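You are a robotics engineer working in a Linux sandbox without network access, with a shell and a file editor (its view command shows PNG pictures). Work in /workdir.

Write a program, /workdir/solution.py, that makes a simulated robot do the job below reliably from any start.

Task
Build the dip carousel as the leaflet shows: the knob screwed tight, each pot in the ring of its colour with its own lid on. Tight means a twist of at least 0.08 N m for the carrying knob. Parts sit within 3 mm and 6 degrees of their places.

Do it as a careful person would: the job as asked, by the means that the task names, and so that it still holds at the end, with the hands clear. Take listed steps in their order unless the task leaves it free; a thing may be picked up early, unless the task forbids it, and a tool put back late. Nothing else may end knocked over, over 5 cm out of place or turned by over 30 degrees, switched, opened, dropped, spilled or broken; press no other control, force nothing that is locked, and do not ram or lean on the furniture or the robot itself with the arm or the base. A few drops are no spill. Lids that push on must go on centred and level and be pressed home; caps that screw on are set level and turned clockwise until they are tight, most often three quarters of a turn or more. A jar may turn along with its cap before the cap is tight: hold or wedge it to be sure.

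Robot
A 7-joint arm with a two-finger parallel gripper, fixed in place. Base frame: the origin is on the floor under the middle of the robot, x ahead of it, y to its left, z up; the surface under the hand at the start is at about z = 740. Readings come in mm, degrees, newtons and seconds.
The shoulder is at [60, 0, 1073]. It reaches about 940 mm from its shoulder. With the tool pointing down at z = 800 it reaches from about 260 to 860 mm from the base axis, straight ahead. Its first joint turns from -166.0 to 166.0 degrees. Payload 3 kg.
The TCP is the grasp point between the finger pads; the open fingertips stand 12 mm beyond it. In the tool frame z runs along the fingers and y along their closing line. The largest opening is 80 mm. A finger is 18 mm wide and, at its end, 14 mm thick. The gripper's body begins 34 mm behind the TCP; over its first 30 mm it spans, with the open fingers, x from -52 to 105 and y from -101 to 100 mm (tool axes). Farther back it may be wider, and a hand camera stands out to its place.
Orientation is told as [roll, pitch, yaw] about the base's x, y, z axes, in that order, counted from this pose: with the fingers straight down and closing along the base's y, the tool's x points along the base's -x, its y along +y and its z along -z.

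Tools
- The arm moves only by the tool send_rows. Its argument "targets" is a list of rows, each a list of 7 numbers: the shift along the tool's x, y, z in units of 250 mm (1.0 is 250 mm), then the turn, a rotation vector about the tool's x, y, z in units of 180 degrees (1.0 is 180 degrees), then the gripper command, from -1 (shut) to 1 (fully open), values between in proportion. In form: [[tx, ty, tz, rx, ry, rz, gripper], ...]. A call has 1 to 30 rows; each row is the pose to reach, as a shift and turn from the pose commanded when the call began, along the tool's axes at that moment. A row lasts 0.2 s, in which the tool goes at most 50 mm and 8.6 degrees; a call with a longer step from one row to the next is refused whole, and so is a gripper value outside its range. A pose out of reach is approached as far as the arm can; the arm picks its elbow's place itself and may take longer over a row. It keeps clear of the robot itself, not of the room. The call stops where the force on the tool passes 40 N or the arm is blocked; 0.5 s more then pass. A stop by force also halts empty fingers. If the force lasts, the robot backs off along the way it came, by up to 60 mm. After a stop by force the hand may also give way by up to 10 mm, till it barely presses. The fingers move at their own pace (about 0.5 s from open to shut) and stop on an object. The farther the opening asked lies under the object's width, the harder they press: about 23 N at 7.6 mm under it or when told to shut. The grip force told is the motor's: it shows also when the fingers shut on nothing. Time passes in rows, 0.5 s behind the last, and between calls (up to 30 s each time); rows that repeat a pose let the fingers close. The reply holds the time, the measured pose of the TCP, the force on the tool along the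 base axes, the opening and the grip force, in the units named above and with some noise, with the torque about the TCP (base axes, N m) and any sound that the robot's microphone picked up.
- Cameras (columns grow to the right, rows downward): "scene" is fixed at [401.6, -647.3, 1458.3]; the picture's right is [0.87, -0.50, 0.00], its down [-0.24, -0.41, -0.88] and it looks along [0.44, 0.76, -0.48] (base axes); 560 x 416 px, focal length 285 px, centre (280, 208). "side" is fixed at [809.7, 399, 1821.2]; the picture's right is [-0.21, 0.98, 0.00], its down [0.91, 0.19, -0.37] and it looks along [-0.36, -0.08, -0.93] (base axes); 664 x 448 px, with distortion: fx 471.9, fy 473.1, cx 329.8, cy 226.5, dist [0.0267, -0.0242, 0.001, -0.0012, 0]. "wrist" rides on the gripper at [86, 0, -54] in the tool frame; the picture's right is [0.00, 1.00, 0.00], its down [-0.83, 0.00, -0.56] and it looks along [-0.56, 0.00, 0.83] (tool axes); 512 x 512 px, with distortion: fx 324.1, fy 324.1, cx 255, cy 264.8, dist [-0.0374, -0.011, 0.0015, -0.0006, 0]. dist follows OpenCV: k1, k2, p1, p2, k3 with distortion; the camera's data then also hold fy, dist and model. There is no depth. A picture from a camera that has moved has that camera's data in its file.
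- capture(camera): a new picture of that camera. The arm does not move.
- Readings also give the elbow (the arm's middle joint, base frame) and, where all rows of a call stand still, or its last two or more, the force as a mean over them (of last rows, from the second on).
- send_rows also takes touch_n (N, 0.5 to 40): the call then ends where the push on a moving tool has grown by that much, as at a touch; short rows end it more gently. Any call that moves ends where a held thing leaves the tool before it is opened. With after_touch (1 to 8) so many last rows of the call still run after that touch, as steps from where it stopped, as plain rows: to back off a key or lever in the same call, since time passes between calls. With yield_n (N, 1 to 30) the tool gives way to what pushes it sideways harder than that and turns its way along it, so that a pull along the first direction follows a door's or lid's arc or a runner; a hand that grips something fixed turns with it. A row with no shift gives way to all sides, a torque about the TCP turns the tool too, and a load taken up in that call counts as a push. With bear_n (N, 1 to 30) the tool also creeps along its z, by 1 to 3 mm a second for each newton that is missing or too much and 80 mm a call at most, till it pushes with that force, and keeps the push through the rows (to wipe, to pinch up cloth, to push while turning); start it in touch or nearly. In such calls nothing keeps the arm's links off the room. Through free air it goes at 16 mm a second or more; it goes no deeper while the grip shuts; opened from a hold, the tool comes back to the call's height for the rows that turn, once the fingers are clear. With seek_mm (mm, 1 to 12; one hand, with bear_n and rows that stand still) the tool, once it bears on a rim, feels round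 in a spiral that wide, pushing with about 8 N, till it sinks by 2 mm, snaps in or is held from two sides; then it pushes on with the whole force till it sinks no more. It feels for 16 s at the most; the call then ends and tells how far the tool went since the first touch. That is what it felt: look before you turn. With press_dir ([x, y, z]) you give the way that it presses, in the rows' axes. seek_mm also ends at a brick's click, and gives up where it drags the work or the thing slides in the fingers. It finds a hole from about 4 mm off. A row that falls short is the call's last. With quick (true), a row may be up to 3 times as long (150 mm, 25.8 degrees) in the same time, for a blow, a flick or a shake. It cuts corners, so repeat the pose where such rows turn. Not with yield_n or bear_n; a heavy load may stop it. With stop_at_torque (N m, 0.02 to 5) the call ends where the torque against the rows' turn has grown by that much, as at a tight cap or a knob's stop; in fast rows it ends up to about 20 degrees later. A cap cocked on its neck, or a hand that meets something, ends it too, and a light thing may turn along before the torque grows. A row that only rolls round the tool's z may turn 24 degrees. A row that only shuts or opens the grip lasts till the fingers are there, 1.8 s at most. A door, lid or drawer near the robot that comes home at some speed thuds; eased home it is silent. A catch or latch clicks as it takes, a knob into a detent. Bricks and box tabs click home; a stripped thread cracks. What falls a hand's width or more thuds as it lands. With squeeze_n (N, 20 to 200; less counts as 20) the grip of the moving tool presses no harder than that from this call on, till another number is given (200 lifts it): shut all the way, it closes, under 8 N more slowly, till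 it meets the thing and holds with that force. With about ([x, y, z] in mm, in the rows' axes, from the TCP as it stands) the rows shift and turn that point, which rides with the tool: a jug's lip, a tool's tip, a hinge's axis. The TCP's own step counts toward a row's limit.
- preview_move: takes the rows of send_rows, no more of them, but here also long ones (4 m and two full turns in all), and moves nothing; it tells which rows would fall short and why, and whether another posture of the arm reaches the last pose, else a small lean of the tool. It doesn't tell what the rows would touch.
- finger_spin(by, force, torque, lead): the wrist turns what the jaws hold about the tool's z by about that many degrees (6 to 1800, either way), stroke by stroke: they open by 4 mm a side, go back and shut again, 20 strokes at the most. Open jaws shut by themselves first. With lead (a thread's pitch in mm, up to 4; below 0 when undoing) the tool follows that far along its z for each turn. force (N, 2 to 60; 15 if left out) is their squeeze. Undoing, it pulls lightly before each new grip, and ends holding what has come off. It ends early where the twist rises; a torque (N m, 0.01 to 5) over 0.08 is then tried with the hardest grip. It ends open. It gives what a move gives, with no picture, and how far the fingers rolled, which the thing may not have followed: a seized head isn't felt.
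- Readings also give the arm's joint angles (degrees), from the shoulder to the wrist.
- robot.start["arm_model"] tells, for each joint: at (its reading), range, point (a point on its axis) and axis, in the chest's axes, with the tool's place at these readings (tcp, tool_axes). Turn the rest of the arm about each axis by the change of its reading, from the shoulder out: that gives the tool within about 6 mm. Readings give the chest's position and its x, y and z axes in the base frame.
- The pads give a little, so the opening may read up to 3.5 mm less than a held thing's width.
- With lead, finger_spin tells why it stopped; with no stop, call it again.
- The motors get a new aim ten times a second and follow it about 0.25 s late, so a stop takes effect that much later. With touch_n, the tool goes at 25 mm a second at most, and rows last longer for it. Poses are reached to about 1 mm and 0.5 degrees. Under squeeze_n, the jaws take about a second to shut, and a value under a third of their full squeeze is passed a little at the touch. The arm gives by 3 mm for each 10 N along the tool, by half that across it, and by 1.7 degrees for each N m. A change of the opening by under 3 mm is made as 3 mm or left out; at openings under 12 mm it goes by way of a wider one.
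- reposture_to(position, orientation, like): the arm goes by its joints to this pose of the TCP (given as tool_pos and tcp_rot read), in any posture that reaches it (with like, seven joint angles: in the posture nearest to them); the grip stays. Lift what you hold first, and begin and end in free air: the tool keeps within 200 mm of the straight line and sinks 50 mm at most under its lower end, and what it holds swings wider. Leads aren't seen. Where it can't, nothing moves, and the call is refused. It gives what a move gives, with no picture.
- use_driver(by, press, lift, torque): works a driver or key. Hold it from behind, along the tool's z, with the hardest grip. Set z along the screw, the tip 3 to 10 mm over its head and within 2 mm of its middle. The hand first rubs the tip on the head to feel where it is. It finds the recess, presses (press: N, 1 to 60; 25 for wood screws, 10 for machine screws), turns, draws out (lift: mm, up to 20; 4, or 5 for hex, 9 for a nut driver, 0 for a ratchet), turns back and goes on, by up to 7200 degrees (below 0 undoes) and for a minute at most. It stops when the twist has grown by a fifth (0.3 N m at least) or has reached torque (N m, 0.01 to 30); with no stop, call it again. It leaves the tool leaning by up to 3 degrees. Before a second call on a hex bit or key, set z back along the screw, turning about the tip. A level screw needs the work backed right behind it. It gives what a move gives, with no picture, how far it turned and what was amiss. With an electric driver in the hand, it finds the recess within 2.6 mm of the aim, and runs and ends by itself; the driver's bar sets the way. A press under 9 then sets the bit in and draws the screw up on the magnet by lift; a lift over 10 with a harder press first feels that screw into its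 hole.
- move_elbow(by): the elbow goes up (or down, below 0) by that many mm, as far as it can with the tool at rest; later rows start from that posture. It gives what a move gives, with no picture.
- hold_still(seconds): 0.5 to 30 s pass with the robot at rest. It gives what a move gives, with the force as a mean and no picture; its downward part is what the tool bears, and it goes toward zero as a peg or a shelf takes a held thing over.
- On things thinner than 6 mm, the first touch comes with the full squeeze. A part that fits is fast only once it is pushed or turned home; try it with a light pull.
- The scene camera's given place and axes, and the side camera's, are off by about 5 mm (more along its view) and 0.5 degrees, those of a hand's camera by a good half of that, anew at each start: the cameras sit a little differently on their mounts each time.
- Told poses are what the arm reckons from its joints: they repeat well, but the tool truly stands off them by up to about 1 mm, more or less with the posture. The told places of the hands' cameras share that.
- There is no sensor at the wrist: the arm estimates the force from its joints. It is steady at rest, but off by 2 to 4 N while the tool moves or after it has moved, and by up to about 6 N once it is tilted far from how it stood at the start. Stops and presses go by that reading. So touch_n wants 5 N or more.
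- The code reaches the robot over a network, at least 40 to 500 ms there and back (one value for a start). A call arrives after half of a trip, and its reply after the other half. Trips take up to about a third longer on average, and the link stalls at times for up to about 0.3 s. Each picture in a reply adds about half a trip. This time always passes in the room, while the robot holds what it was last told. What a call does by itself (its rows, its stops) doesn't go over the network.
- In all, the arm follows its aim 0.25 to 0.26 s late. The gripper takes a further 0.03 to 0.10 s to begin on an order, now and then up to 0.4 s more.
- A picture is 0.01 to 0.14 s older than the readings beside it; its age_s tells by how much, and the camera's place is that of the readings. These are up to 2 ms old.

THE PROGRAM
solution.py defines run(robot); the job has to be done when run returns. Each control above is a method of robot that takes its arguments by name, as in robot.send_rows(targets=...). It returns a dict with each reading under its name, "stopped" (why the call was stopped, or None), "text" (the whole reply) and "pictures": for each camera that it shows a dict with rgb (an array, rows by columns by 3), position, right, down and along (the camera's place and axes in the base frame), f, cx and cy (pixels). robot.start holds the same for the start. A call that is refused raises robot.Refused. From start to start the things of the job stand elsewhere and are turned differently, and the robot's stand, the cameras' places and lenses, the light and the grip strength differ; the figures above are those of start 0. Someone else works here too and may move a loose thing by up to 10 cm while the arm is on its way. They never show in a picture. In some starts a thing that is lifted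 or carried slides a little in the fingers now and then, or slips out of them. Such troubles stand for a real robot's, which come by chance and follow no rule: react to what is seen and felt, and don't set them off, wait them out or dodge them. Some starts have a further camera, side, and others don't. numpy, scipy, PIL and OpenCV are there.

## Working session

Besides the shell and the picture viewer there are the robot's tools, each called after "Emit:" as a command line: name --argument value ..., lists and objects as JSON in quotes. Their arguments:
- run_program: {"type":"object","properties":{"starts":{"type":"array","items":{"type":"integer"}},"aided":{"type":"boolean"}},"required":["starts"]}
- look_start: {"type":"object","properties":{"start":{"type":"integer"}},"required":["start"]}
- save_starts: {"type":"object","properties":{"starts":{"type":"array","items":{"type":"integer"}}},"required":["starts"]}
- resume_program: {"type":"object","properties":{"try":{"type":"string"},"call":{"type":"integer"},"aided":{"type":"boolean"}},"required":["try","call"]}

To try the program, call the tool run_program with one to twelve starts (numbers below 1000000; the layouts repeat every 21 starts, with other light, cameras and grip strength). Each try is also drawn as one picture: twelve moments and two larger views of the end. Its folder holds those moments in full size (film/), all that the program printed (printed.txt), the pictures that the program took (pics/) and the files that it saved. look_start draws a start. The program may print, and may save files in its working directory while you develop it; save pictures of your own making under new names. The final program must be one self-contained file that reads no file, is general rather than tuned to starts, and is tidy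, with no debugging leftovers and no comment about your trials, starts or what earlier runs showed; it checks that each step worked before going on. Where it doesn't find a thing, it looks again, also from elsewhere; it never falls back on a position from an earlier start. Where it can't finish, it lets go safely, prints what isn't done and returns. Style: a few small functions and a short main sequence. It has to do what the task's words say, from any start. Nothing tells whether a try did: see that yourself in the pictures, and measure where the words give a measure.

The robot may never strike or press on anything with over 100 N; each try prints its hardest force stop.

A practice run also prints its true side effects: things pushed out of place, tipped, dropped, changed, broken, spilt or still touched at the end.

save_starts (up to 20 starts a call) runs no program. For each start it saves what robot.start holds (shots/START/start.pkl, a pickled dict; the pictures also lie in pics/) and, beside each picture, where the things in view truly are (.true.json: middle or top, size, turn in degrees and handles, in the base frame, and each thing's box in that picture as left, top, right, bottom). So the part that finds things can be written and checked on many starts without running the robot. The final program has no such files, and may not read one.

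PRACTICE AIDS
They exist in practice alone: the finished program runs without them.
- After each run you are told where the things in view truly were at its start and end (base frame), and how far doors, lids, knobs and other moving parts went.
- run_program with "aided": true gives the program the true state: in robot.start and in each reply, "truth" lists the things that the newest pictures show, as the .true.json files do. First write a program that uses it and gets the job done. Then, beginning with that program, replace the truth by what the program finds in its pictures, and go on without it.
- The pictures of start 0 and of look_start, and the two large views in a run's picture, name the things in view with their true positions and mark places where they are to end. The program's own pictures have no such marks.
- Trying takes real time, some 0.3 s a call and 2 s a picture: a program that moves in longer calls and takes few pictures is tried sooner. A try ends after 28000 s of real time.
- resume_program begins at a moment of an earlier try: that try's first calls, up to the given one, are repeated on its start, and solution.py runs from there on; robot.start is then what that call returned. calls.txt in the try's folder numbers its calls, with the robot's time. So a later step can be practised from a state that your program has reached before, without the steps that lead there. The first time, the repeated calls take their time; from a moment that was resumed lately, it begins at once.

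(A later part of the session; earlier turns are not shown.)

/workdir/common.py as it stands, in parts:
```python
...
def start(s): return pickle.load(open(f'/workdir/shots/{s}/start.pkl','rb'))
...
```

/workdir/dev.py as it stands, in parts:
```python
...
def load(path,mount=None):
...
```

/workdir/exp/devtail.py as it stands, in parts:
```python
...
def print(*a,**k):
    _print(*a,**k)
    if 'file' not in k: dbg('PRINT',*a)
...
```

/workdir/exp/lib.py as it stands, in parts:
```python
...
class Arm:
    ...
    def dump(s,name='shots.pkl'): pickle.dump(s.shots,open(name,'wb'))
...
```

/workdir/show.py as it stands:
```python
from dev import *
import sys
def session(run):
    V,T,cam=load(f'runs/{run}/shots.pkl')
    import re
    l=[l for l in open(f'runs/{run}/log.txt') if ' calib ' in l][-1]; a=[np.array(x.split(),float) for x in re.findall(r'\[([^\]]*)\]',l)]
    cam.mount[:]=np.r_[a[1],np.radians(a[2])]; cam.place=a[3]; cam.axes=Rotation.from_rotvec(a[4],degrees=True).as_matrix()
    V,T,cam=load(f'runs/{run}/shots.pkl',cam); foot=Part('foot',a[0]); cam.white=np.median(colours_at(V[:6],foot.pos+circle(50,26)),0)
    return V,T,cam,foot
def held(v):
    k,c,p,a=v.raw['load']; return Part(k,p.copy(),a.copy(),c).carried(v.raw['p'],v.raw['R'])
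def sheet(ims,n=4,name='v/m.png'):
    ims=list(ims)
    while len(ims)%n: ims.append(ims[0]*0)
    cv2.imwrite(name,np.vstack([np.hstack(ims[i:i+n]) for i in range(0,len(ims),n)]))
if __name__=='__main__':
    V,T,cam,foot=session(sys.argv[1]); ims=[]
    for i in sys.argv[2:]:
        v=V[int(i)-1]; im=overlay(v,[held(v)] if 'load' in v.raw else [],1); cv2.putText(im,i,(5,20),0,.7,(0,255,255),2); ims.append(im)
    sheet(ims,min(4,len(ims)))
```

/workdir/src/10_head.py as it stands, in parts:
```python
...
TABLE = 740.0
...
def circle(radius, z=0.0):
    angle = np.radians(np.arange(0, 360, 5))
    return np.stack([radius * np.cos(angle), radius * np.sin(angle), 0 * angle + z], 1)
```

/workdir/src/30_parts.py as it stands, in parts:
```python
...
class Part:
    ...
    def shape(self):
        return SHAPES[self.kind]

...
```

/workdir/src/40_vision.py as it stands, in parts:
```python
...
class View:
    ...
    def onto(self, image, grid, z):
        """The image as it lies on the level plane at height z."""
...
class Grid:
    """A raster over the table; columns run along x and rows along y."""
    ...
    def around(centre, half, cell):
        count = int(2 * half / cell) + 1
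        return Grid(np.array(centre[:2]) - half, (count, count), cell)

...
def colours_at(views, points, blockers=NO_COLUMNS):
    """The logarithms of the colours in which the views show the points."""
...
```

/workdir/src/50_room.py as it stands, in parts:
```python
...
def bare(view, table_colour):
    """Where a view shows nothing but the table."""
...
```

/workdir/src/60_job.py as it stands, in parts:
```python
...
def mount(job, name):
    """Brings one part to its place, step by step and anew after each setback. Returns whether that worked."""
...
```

```bash
cd /workdir && python show.py 022_start83 28 52 76 99 && ls runs/022_start83 runs/022_start83/film; cat dev.py
```

```text
runs/022_start83:
calls.txt
film
film.png
log.txt
pics
printed.txt
shots.pkl
solution.py

runs/022_start83/film:
00_0s.png
01_42s.png
02_67s.png
03_137s.png
04_203s.png
05_301s.png
06_383s.png
07_534s.png
08_758s.png
09_992s.png
10_1100s.png
11_1250s.png
import pickle,glob,numpy as np,cv2,time,types
src=''.join(open(f).read() for f in sorted(glob.glob('/workdir/src/*.py')))
exec(src,globals())
def dbg(*a): pass
NAMES={'marble carousel foot':'foot','bearing ring':'bearing','carousel turntable':'turntable','spacer tube':'spacer','garnish dish':'dish','carrying knob':'knob'}
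for c in COLOURS: NAMES[c+' dip pot']=c+' pot'; NAMES[c+' pot lid']=c+' lid'
def load(path,mount=None):
    S=pickle.load(open(path,'rb')); ns=lambda s:types.SimpleNamespace(pos=s['p'],axes=s['R'],width=s['width']); mount=Camera(S[0],ns(S[0])) if mount is None else mount
    for s in S:
        if s['rgb'].ndim<3: s['rgb']=cv2.imdecode(s['rgb'],1)
    V=[View(s,types.SimpleNamespace(pos=s['p'],axes=s['R'],width=s['width']),mount) for s in S]
    T={}
    for v,s in zip(V,S):
        v.tag=s.get('tag'); v.raw=s
        for t in s.get('truth') or []: T[NAMES.get(t['name'],t['name'])]=t
    return V,T,mount
def tpart(n,t):
    return replace(part_named(n),frame=turn('yz',[t['tilt'],t['yaw']+180])).resting(np.array(t['centre']),TABLE)
def overlay(v,parts,z=1,blockers=NO_COLUMNS):
    im=cv2.resize((v.rgb[:,:,::-1]*(.6+.4*v.valid[...,None])).astype(np.uint8),None,fx=z,fy=z,interpolation=cv2.INTER_CUBIC)
    for p in parts:
        P=outline(p,v.eye)[0]; P=P[~hidden(P,v.eye,blockers)]
        for q in (v.project(P)+.5)*z-.5:
            if abs(q).max()<5000: cv2.circle(im,tuple(np.round(q*8).astype(int)),6,(255,0,255),-1,cv2.LINE_AA,3)
    return im

def prep(f):
    V,T,cam=load(f)
    foot=tpart('foot',T['foot'])
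    foot=fit(V[10:],foot,(10,10,5,0,0,0),(12,8,6,4,3,2,2),calibrate=True)
    cam.white=np.median(colours_at(V,circle(50,26)+foot.pos),0)
    return V,T,cam,foot
```

View /workdir/v/m.png

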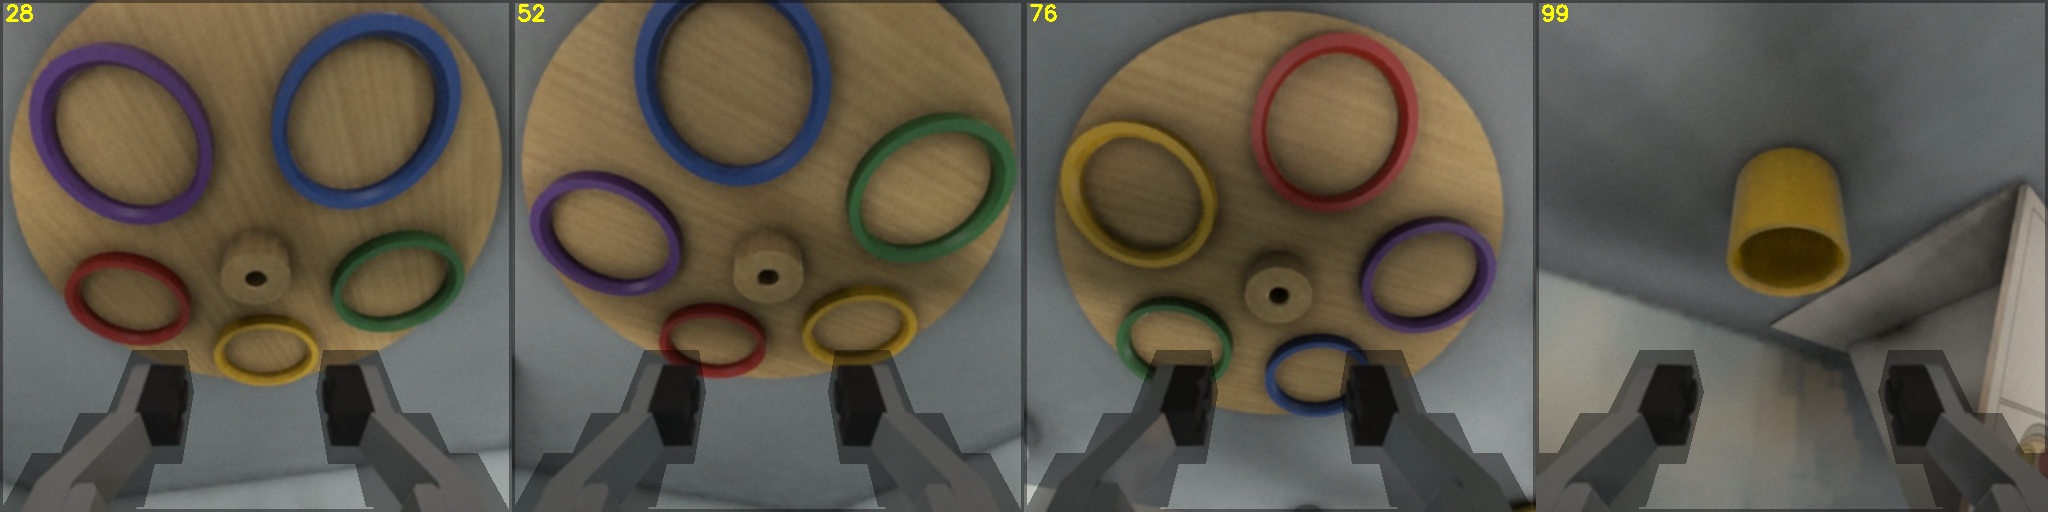

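```bash
cd /workdir && cat t24.py; cat runs/022_start83/printed.txt; sed -n 295,300p runs/022_start83/calls.txt | cut -c1-300; python - <<'E'
import pickle
S=pickle.load(open('runs/022_start83/shots.pkl','rb'))
seen={}
for s in S:
    for t in s.get('truth') or []: seen[t['name']]=t
for n,t in seen.items():
    if 'leaf' in n or 'card' in n or 'instr' in n: print(t)
print(list(seen))
E
```

```text
from show import *
ims=[]
for run in sys.argv[1:]:
    V,T,cam,foot=session(run); V=V[1:23]
    if '64' in run: cam.mount[:]=[1.15,-2.7,-5.6,*np.radians([.09,.26,-.15])]
    T0={}
    for v in V:
        for t in v.raw['truth']: T0.setdefault(NAMES.get(t['name'],t['name']),t)
    P=[tpart(n,T0[n]) for n in (*ORDER,'foot')]
    c=Clutter(V,P,foot)
    im=cv2.applyColorMap((c.heights*8*255/320).clip(0,255).astype(np.uint8),cv2.COLORMAP_JET); im=cv2.resize(im,None,fx=4,fy=4,interpolation=cv2.INTER_NEAREST)
    px=lambda p:tuple(np.round(((np.array(p[:2])-c.grid.corner)/8+.5)*4).astype(int))
    for p in P: cv2.circle(im,px(p.centre),int(p.shape.radius/2),(255,255,255),1)
    for n,t in T0.items():
        if 'leaflet' in n:
            if run==sys.argv[1]: print(t)
            a=heading(t['yaw']); b=heading(t['yaw']+90); C=np.array(t['centre']); s=t['size']
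            cv2.polylines(im,[np.array([px(C+i*a*s[0]/2+j*b*s[1]/2) for i,j in((1,1),(1,-1),(-1,-1),(-1,1))])],True,(255,0,255),1)
    ims.append(im[20:660,200:660])
sheet(ims,4)
the turntable is not where it was
the turntable is not where it was
the arm did not get to its pose (stopped in row 7: the force on the tool passed its limit at 40 N (the readings are from after the stop); the commanded pose is now the measured one)
The carousel is built.
295 830.2 s send_rows
296 830.3 s capture
297 842.4 s send_rows
298 844.4 s send_rows
299 852.8 s send_rows
300 852.9 s capture
{'name': 'carousel leaflet', 'centre': [871.0, 269.0, 873.0], 'size': [420.0, 193.0, 265.0], 'yaw': -90.0, 'tilt': 0, 'foot_top_z': [740.0, 1005.0]}
['bearing ring', 'carousel turntable', 'spacer tube', 'garnish dish', 'red dip pot', 'red pot lid', 'yellow dip pot', 'yellow pot lid', 'green dip pot', 'green pot lid', 'blue dip pot', 'blue pot lid', 'purple dip pot', 'purple pot lid', 'carrying knob', 'marble carousel foot', 'wheel knob', 'slatted press basket', 'carousel leaflet', 'juice pan', 'juice cup']
```

```bash
cd /workdir && python t24.py 022_start83 022_start79 022_start76 022_start75
```

```text
{'name': 'carousel leaflet', 'centre': [871.0, 269.0, 873.0], 'size': [420.0, 193.0, 265.0], 'yaw': -90.0, 'tilt': 0, 'foot_top_z': [740.0, 1005.0]}
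```

View /workdir/v/m.png

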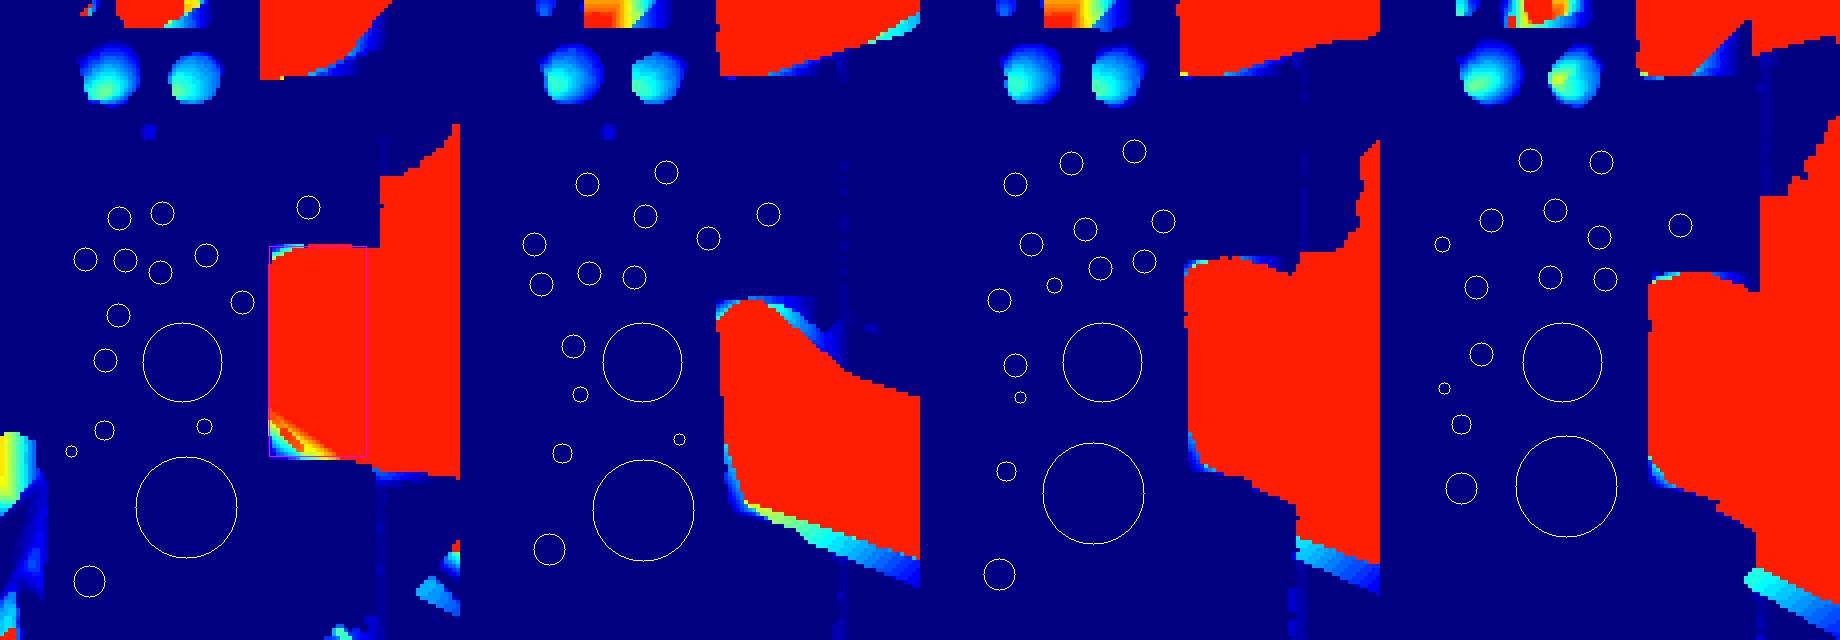

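```bash
cd /workdir && cat > solution.py <<'E'
import numpy as np, cv2
def run(robot):
    print(robot.start['text'][:900])
    for c in ('scene','side','wrist'):
        try:
            p=robot.capture(camera=c)['pictures'][c]
            cv2.imwrite(f'x_{c}.png',p['rgb'][:,:,::-1])
        except Exception as e: print(c,e)
    for i in range(8):
        r=robot.send_rows(targets=[[0,0,0.02*k,0,0,0,0.55] for k in (1,2,3)],touch_n=8)
        print(r['tool_pos'],r['tcp_rot'],r['contact_force'],r['ft_torque'],r['stopped'])
        if r['stopped']: break
E
```

```text
(no output)
```

Emit:
resume_program --try "022_start83" --call 298

```text
start 83: the program ran to its end; ended at 846 s after 4 calls; force stops 1, the hardest at 40 N; side effects: none; picture: runs/023_start83/film.png
truly, at the start (base frame, mm): bearing ring middle [443.0, 427.0, 747.0], turned -25.0 degrees; carousel turntable middle [607.0, 580.0, 753.0], turned 93.0 degrees; spacer tube middle [377.0, 468.0, 765.0], turned -94.0 degrees; garnish dish middle [414.0, 728.0, 747.0], turned 43.0 degrees; red dip pot middle [474.0, 2.0, 762.0], turned -115.0 degrees; red pot lid middle [559.0, -8.0, 755.0], turned 12.0 degrees; yellow dip pot middle [851.0, -19.0, 762.0], turned -173.0 degrees; yellow pot lid middle [446.0, 287.0, 755.0], turned 4.0 degrees; green dip pot middle [720.0, 170.0, 762.0], turned 93.0 degrees; green pot lid middle [472.0, 196.0, 755.0], turned 88.0 degrees; blue dip pot middle [555.0, 111.0, 762.0], turned -177.0 degrees; blue pot lid middle [486.0, 86.0, 755.0], turned -96.0 degrees; purple dip pot middle [647.0, 77.0, 762.0], turned -22.0 degrees; purple pot lid middle [405.0, 85.0, 755.0], turned -133.0 degrees; carrying knob middle [644.0, 419.0, 756.0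], turned -110.0 degrees
truly, at the end (base frame, mm): carousel turntable middle [600.0, 291.0, 793.0], turned -27.0 degrees; spacer tube middle [600.0, 291.0, 831.0], turned 156.0 degrees; garnish dish middle [600.0, 291.0, 863.0], turned 53.0 degrees; red dip pot middle [569.0, 229.0, 812.0], turned 66.0 degrees; red pot lid middle [559.0, -8.0, 755.0], turned 12.0 degrees; yellow dip pot middle [851.0, -19.0, 762.0], turned -173.0 degrees; yellow pot lid middle [446.0, 287.0, 755.0], turned 4.0 degrees; green dip pot middle [720.0, 170.0, 762.0], turned 93.0 degrees; green pot lid middle [472.0, 196.0, 755.0], turned 88.0 degrees; blue dip pot middle [555.0, 111.0, 762.0], turned -177.0 degrees; blue pot lid middle [486.0, 86.0, 755.0], turned -96.0 degrees; purple dip pot middle [647.0, 77.0, 762.0], turned -22.0 degrees; purple pot lid middle [405.0, 85.0, 755.0], turned -133.0 degrees; carrying knob middle [600.0, 290.0, 881.0], turned -74.0 degrees; carousel leaflet middle [871.0, 269.0, 873.0], turned -90.0 degrees; slatted press basket middle [625.0, -275.0, 771.0], turned -90.0 degrees
time: 844.4
tool_pos: [840.8, -19.4, 958.8]
tcp_rot: [-0.9, -14.9, 80.0]
contact_force: [-1.2, 0.6, 1.4]
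ft_torque: [-0.18, -0.19, -0.07]
width: 61.8
finger_force: 0.1
joint angles: [-3.6, 50.2, -1.7, 59.9, 17.4, 68.5, -90.7]
elbow: [355.1, -21.0, 1212.1]
joints allow a turn about the tool's z of: [220.0, -130.0]
chest position: [-0.5, 0.0, 1072.9]
chest axes: [[1.0, 0.0, 0.0005], [0.0, 1.0, 0.0], [-0.0005, 0.0, 1.0]]
stops so far: 1, the hardest at 40 N
stopped in row 7: the force on the tool passed its limit at 40 N (the readings are from after the stop); the commanded pose is now the measured one
[841.0, -19.3, 954.9] [-0.2, -14.9, 79.9] [-1.3, 0.4, -0.1] [-0.15, -0.25, 0.02] stopped in row 2: the force on the tool changed by as much as was asked; the commanded pose now lies on the row's line, as far along as the tool got
```

```bash
cd /workdir && ls runs/023_start83 && python - <<'E'
import cv2,numpy as np,glob
ims=[cv2.imread(f) for f in sorted(glob.glob('runs/023_start83/x_*.png'))]
ims=[cv2.resize(i,None,fx=900/i.shape[0],fy=900/i.shape[0],interpolation=cv2.INTER_CUBIC) for i in ims]
cv2.imwrite('v/m.png',np.hstack(ims[:2]))
E
```

```text
calls.txt
film
film.png
pics
printed.txt
solution.py
x_scene.png
x_side.png
x_wrist.png
```

View /workdir/v/m.png

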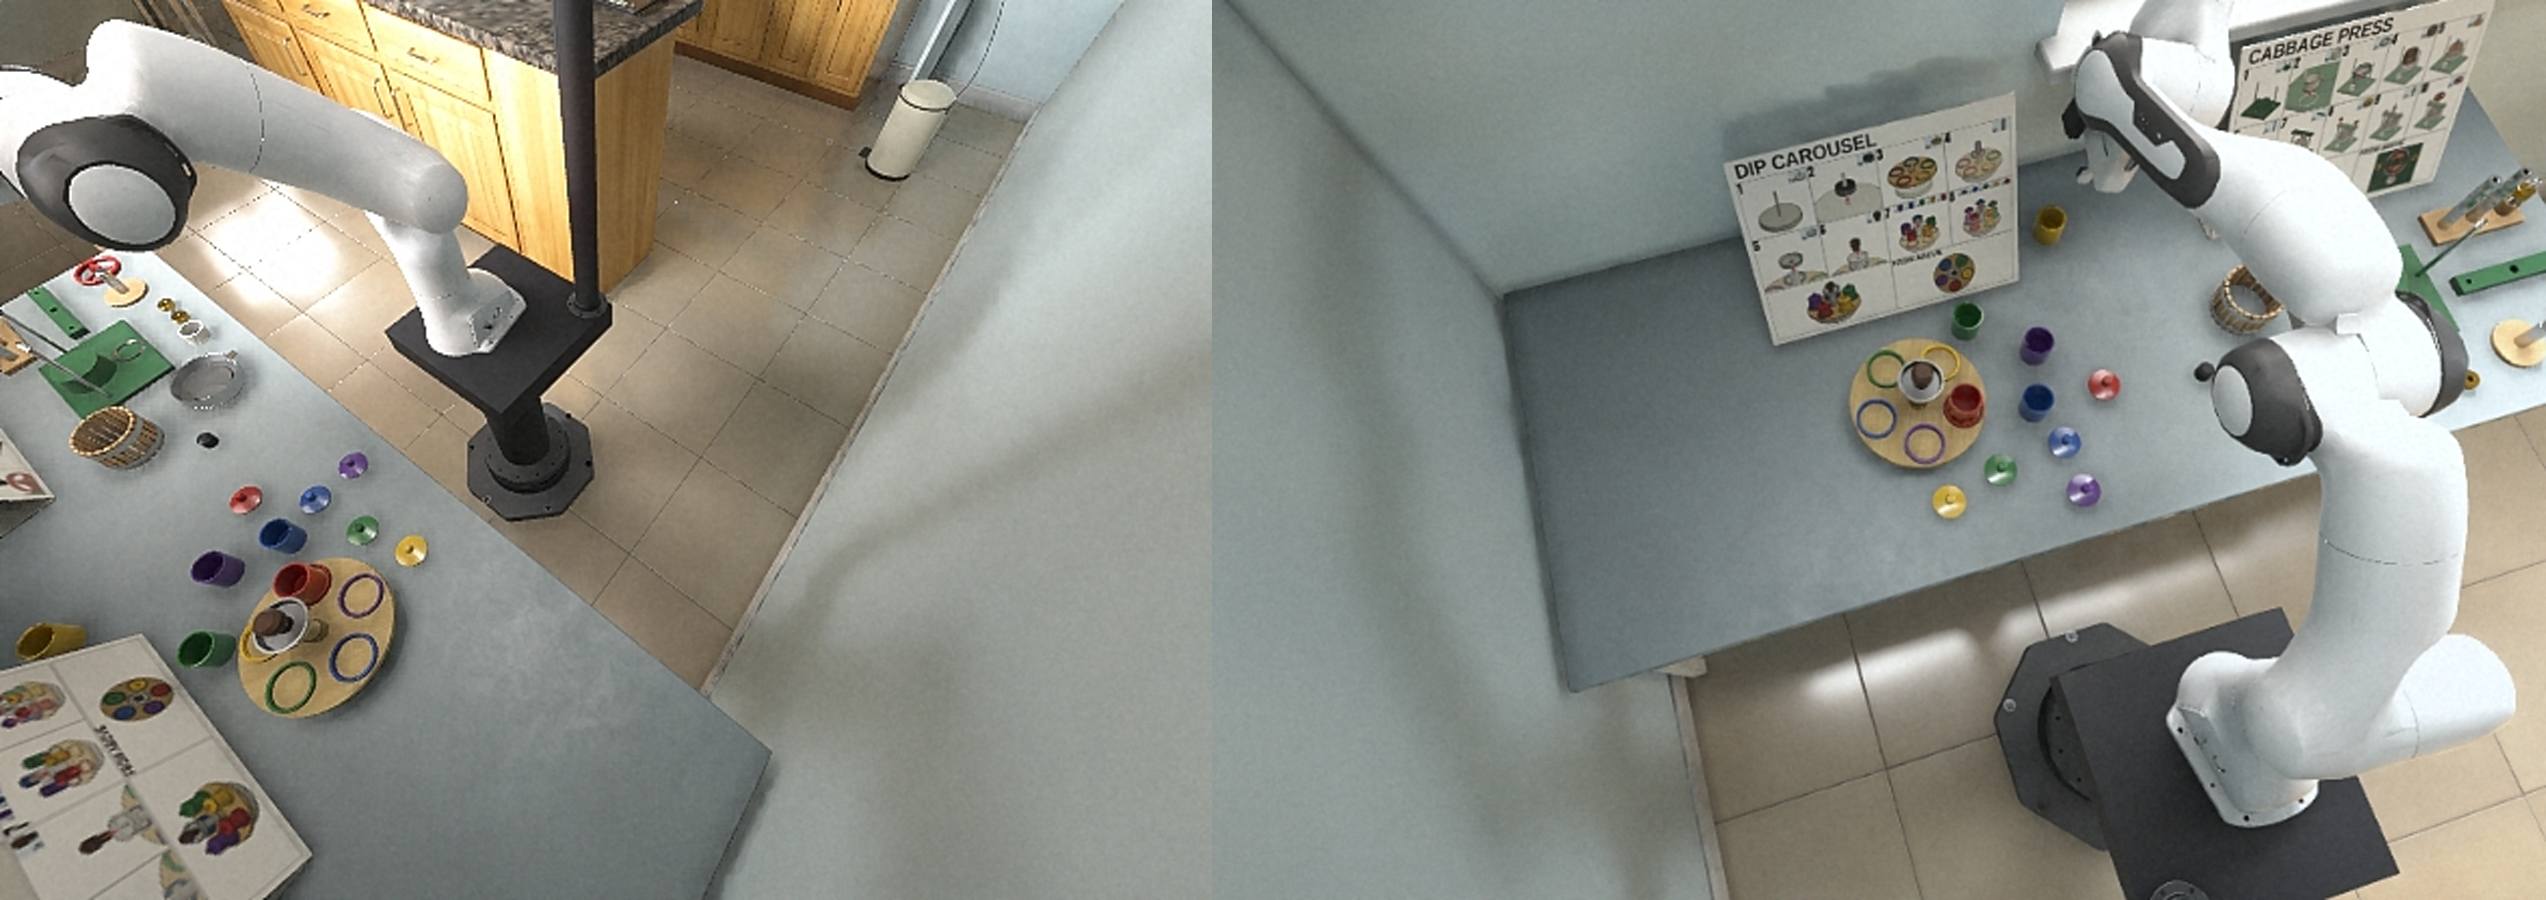

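```bash
cd /workdir && ls runs/022_start79/pics | head -5; python - <<'E'
import cv2,numpy as np,glob
ims=[]
for s in (65,75,76,77,78,79,80,81,82,83):
    for c in ('scene','side'):
        f=glob.glob(f'runs/022_start{s}/pics/000_{c}.png')
        if f:
            i=cv2.resize(cv2.imread(f[0]),(560,400)); cv2.putText(i,f'{s} {c}',(5,20),0,.7,(0,255,255),2); ims.append(i)
while len(ims)%4: ims.append(ims[0]*0)
cv2.imwrite('v/m.png',np.vstack([np.hstack(ims[i:i+4]) for i in range(0,len(ims),4)]))
E
```

```text
000_scene.json
000_scene.png
000_side.json
000_side.png
000_wrist.json
```

View /workdir/v/m.png

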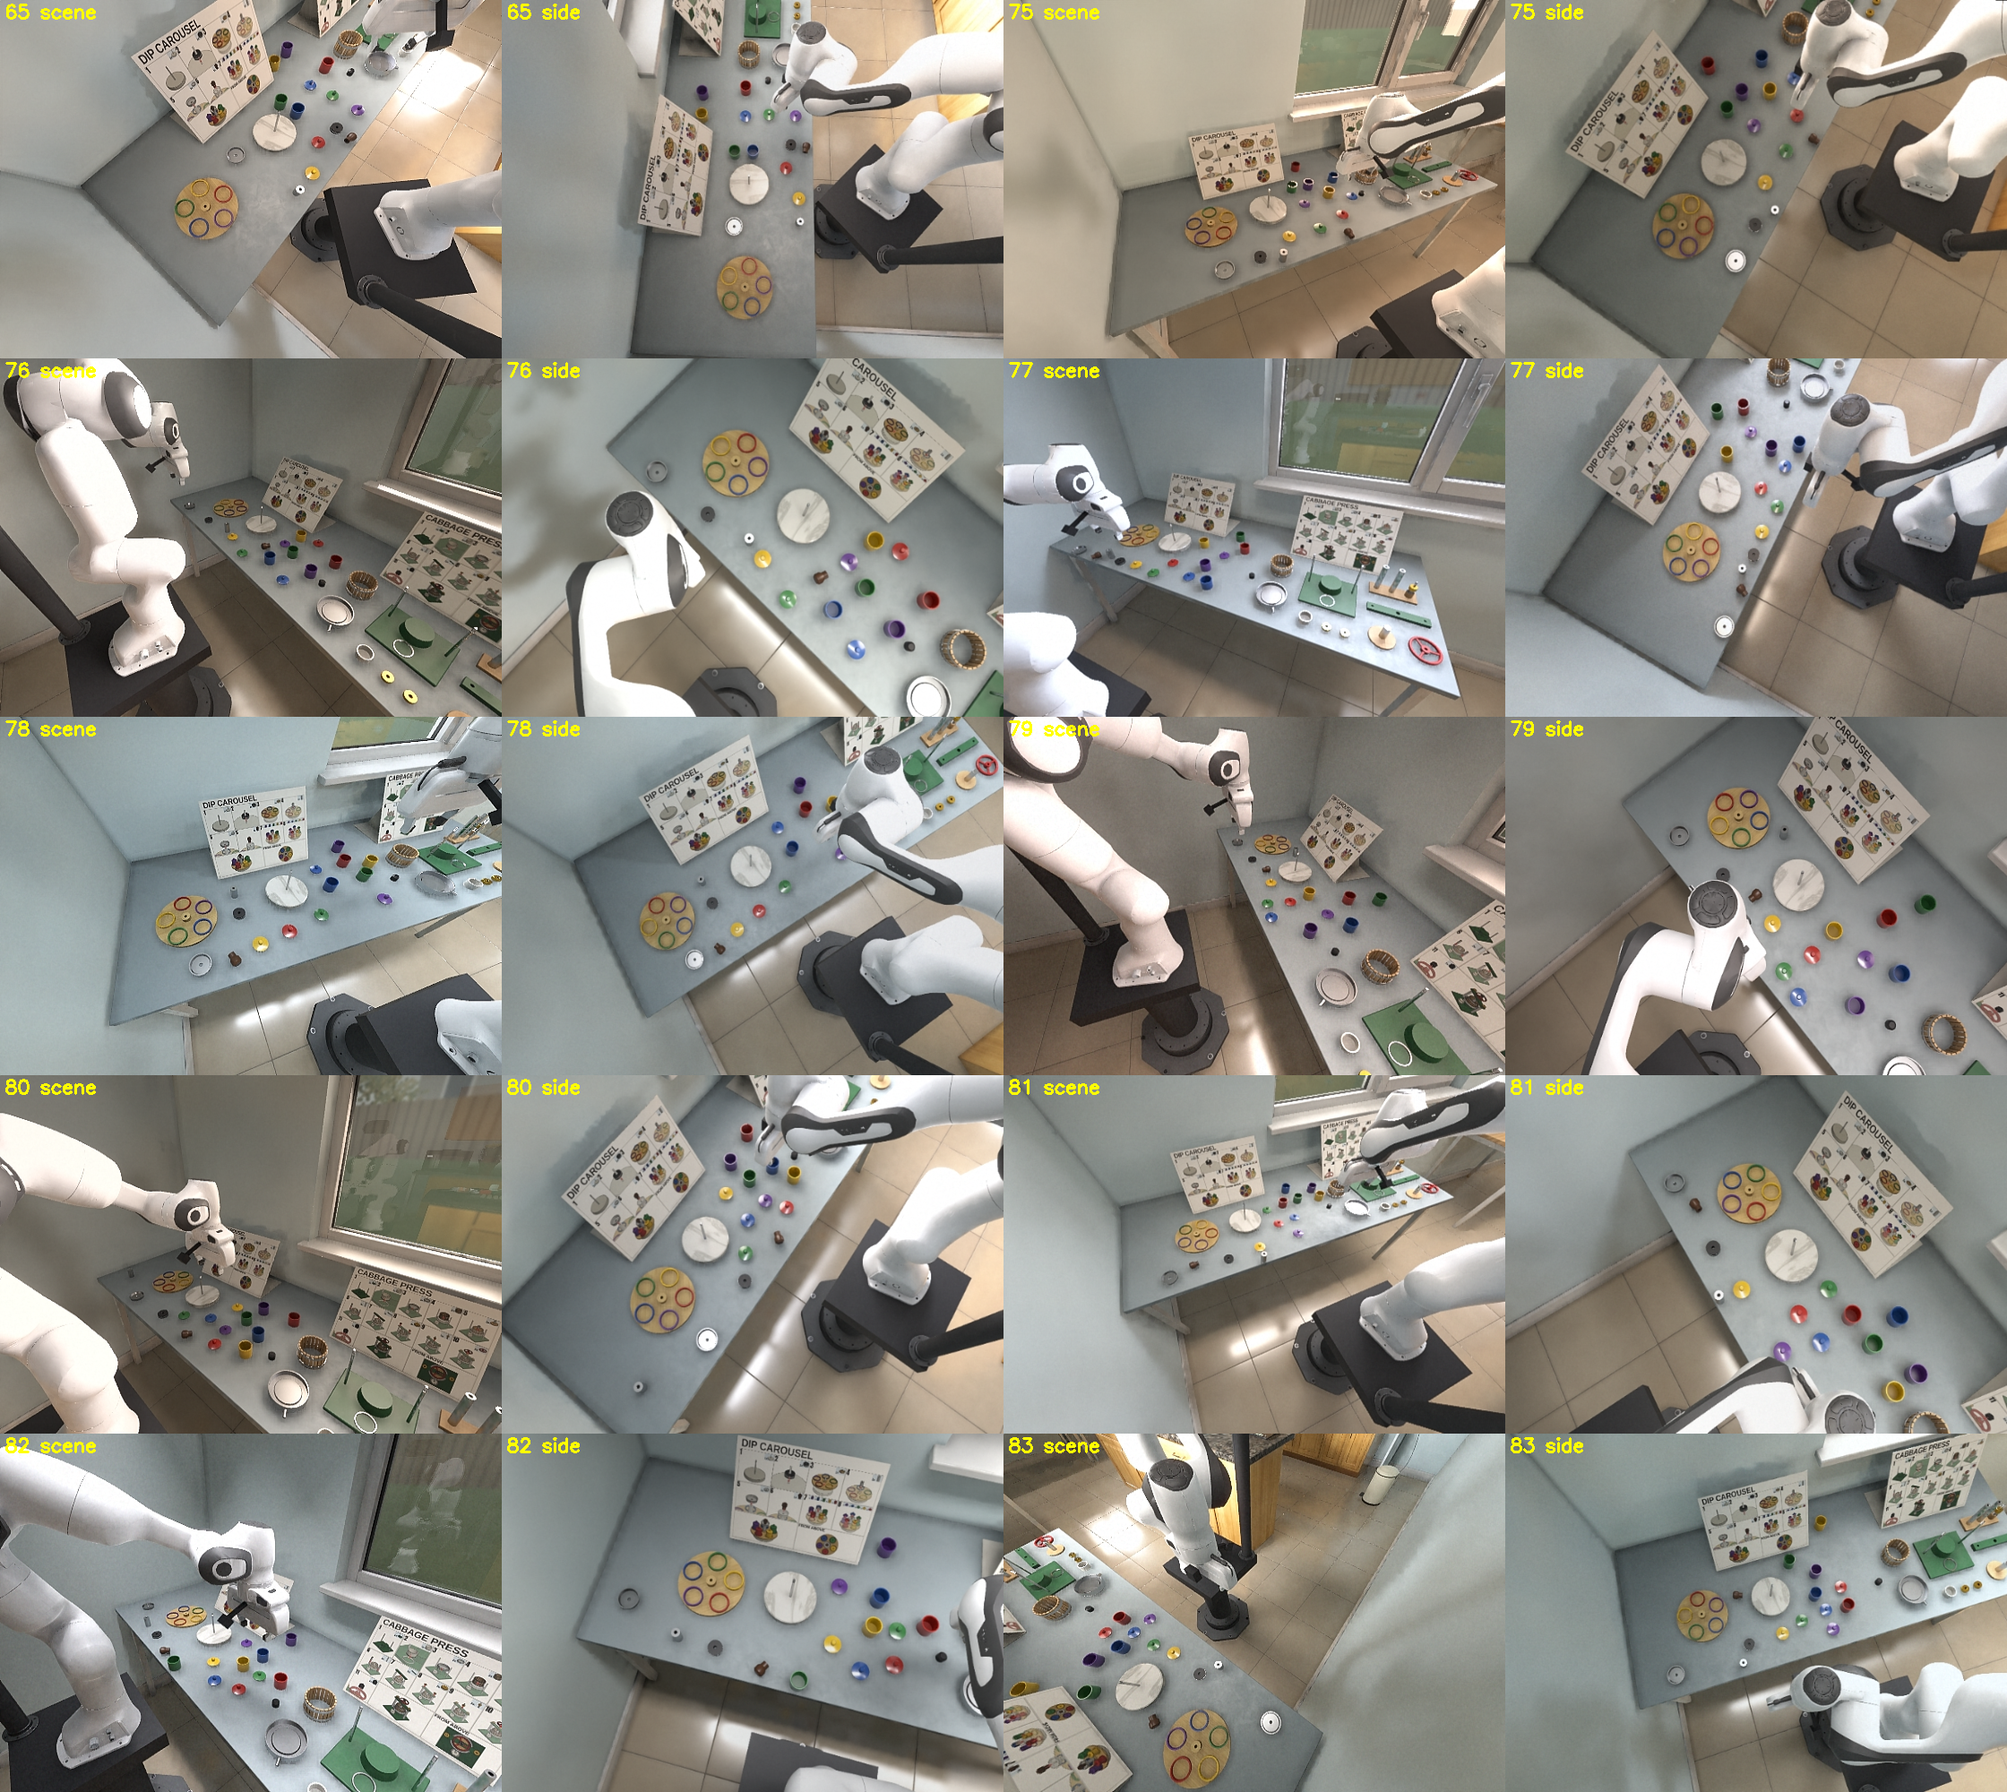

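```bash
cd /workdir && ls shots | head -50 | tr '\n' ' '; python - <<'E'
import glob,json,numpy as np,os
rows={}
for d in glob.glob('shots/*'):
    s=int(os.path.basename(d)); T={}
    for f in glob.glob(d+'/pics/*.true.json'):
        j=json.load(open(f)); j=j if isinstance(j,list) else j.get('things',j)
        for t in j: T[t['name']]=t
    f=T.get('marble carousel foot'); l=T.get('carousel leaflet')
    rows.setdefault(s%21,[]).append((s,f and f['centre'][:2],l and (l['centre'][:2],l['yaw'])))
for k in sorted(rows): print(k,rows[k])
E
python - <<'E'
import cv2
i=cv2.imread('/workdir/runs/022_start82/pics/000_scene.png'); print(i.shape)
cv2.imwrite('/workdir/v/m.png',cv2.resize(i[150:330,300:520],None,fx=5,fy=5,interpolation=cv2.INTER_CUBIC))
E
cat runs/022_start82/pics/000_scene.json | tr -d ' \n'; grep calib runs/022_start82/log.txt | cut -c1-80
```

```text
0 1 10 11 12 13 14 15 16 17 18 19 2 20 21 22 23 24 25 26 27 28 29 3 30 31 32 33 34 35 36 37 38 39 4 5 6 7 8 9 0 [(21, [600.0, 290.0], None), (0, [600.0, 290.0], None)]
1 [(22, [600.0, 390.0], None), (1, [600.0, 390.0], None)]
2 [(23, [396.0, 382.0], None), (2, [396.0, 382.0], None)]
3 [(3, [650.0, 290.0], None), (24, [650.0, 290.0], None)]
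4 [(25, [600.0, 390.0], None), (4, [600.0, 390.0], None)]
5 [(5, [750.0, 240.0], None), (26, None, None)]
6 [(27, None, None), (6, None, None)]
7 [(7, None, None), (28, None, None)]
8 [(8, [650.0, 340.0], None), (29, [650.0, 340.0], None)]
9 [(9, [700.0, 290.0], None), (30, None, None)]
10 [(31, [650.0, 290.0], None), (10, None, None)]
11 [(11, None, None), (32, None, None)]
12 [(33, None, None), (12, None, None)]
13 [(13, [700.0, 290.0], None), (34, None, None)]
14 [(35, None, None), (14, None, None)]
15 [(36, [600.0, 240.0], None), (15, [600.0, 240.0], None)]
16 [(37, None, None), (16, None, None)]
17 [(17, [600.0, 290.0], None), (38, None, None)]
18 [(39, None, None), (18, [700.0, 290.0], None)]
19 [(19, [550.0, 190.0], None)]
20 [(20, [600.0, 290.0], None)]
(416, 560, 3)
{"position":[52.0,-647.7,1458.1],"right":[0.7601,-0.6498,0.0],"down":[-0.3361,-0.3931,-0.8559],"along":[0.5562,0.6505,-0.5172],"f":288.6,"cx":280.0,"cy":208.0,"age_s":0.124}#10 p5 t21 calib [549.93 189.57 740.00] [-3.91 -0.24 0.58] [-0.10 0.16 0.00] [85
```

View /workdir/v/m.png

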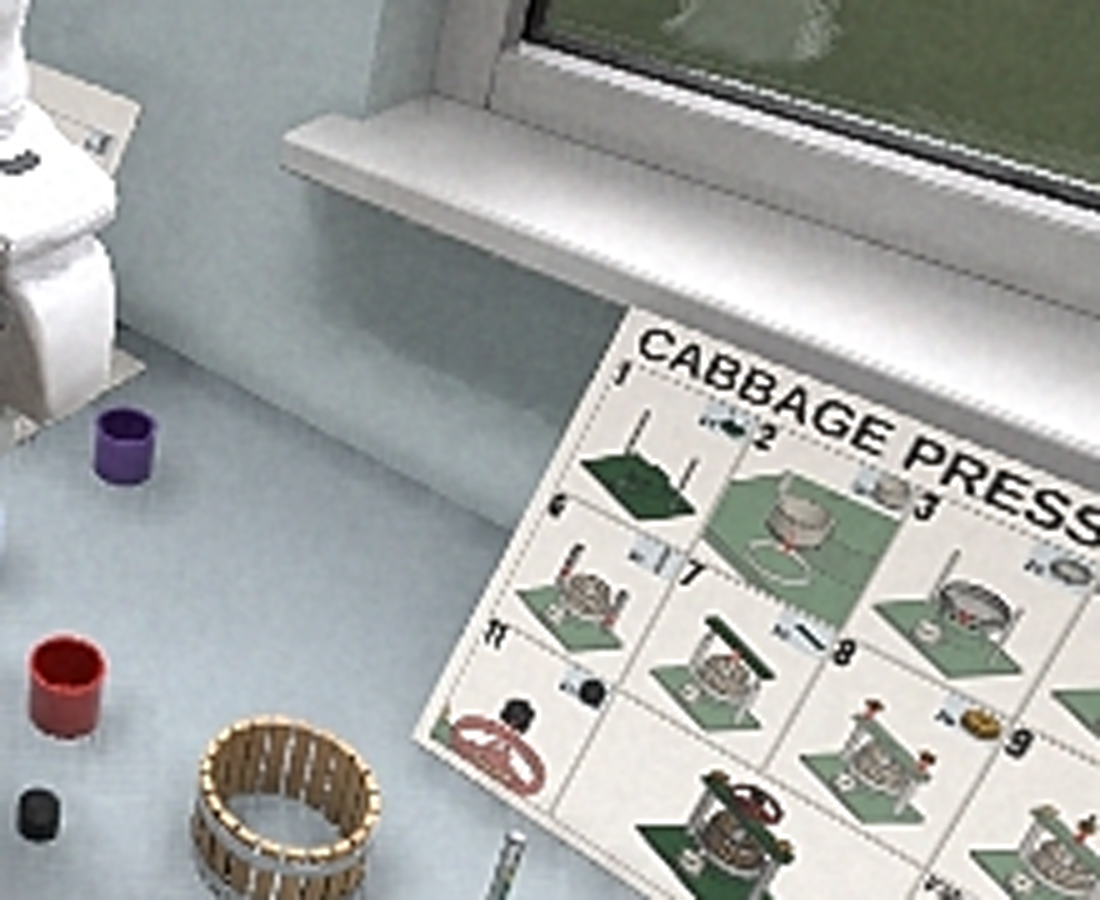

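```bash
cd /workdir && python - <<'E'
import json,numpy as np,glob,re
j=json.load(open('runs/022_start82/pics/000_scene.json'))
P=np.array(j['position']);R,D,A=(np.array(j[k]) for k in('right','down','along'))
def ray(u,v):
    u=300+(u+.5)/5-.5;v=150+(v+.5)/5-.5
    return A+R*(u-j['cx'])/j['f']+D*(v-j['cy'])/j['f']
def hit(u,v,ax,val):
    r=ray(u,v); return P+r*(val-P[ax])/r[ax]
w=hit(130,330,2,740),hit(490,520,2,740); print('wall',w)
x=w[0][0]/2+w[1][0]/2
b=hit(328,114,0,x); print('back',b); f=hit(284,138,2,b[2]); print('front',f); print('under',hit(282,165,0,f[0]))
rows={}
for f in glob.glob('runs/0*_start*/log.txt'):
    s=int(re.search(r'start(\d+)',f)[1]); l=[l for l in open(f) if ' calib ' in l]
    if l: rows[s%21]=re.search(r'\[(.*?)\]',l[-1])[1]
for k in sorted(rows): print(k,rows[k])
E
```

```text
wall (array([940.01108715,  67.39010578, 740.        ]), array([ 946.63014789, -291.52563466,  740.        ]))
back [ 943.32061752  -97.80952345 1011.79582297]
front [ 883.37767911 -102.27790621 1011.79582297]
under [ 883.37767911 -104.01038911  990.68595884]
0 600.40 290.80 740.00
1 599.36 390.42 740.00
2 396.00 381.84 738.85
3 649.68 291.19 740.00
4 599.80 389.81 740.00
5 750.85 239.94 740.00
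6 466.00 523.44 739.96
7 649.60 340.49 740.00
8 649.76 340.37 740.00
9 699.89 290.16 740.00
10 650.04 289.70 740.00
11 650.17 290.41 740.00
12 650.01 340.00 740.00
13 699.79 290.05 740.00
14 750.43 238.81 740.00
15 600.21 239.94 740.00
16 700.18 289.67 740.00
17 600.53 290.02 740.00
18 699.68 290.05 740.00
19 549.93 189.57 740.00
20 599.92 290.02 740.00
```

```bash
cd /workdir && cat > t30.py <<'E'
from show import *
import glob
ims=[]
runs=[r.split('/')[1] for r in sorted(glob.glob('runs/02[12]_start*/shots.pkl'))]
for run in runs:
    S=pickle.load(open(f'runs/{run}/shots.pkl','rb'))[:24]; pickle.dump(S,open('/tmp/s.pkl','wb'))
    import re
    l=[l for l in open(f'runs/{run}/log.txt') if ' calib ' in l][-1]; a=[np.array(x.split(),float) for x in re.findall(r'\[([^\]]*)\]',l)]
    V,T,cam=load('/tmp/s.pkl'); cam.mount[:]=np.r_[a[1],np.radians(a[2])]; cam.place=a[3]; cam.axes=Rotation.from_rotvec(a[4],degrees=True).as_matrix()
    V,T,cam=load('/tmp/s.pkl',cam); foot=Part('foot',a[0]); V=V[1:23]
    grid=Grid.around(foot.pos,760,8.0)
    tc=np.median(colours_at(V,np.r_[circle(110),circle(135)]+foot.pos),0)
    e=np.any([v.onto(bare(v,tc),grid,TABLE)>200 for v in V],0)
    np.save(f'v/e_{run}.npy',e)
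    ims.append(cv2.resize(cv2.cvtColor(e.astype(np.uint8)*255,cv2.COLOR_GRAY2BGR),None,fx=2,fy=2,interpolation=cv2.INTER_NEAREST)); cv2.putText(ims[-1],run,(5,20),0,.6,(0,0,255),2)
sheet(ims,5)
E
python t30.py
```

```text
(no output)
```

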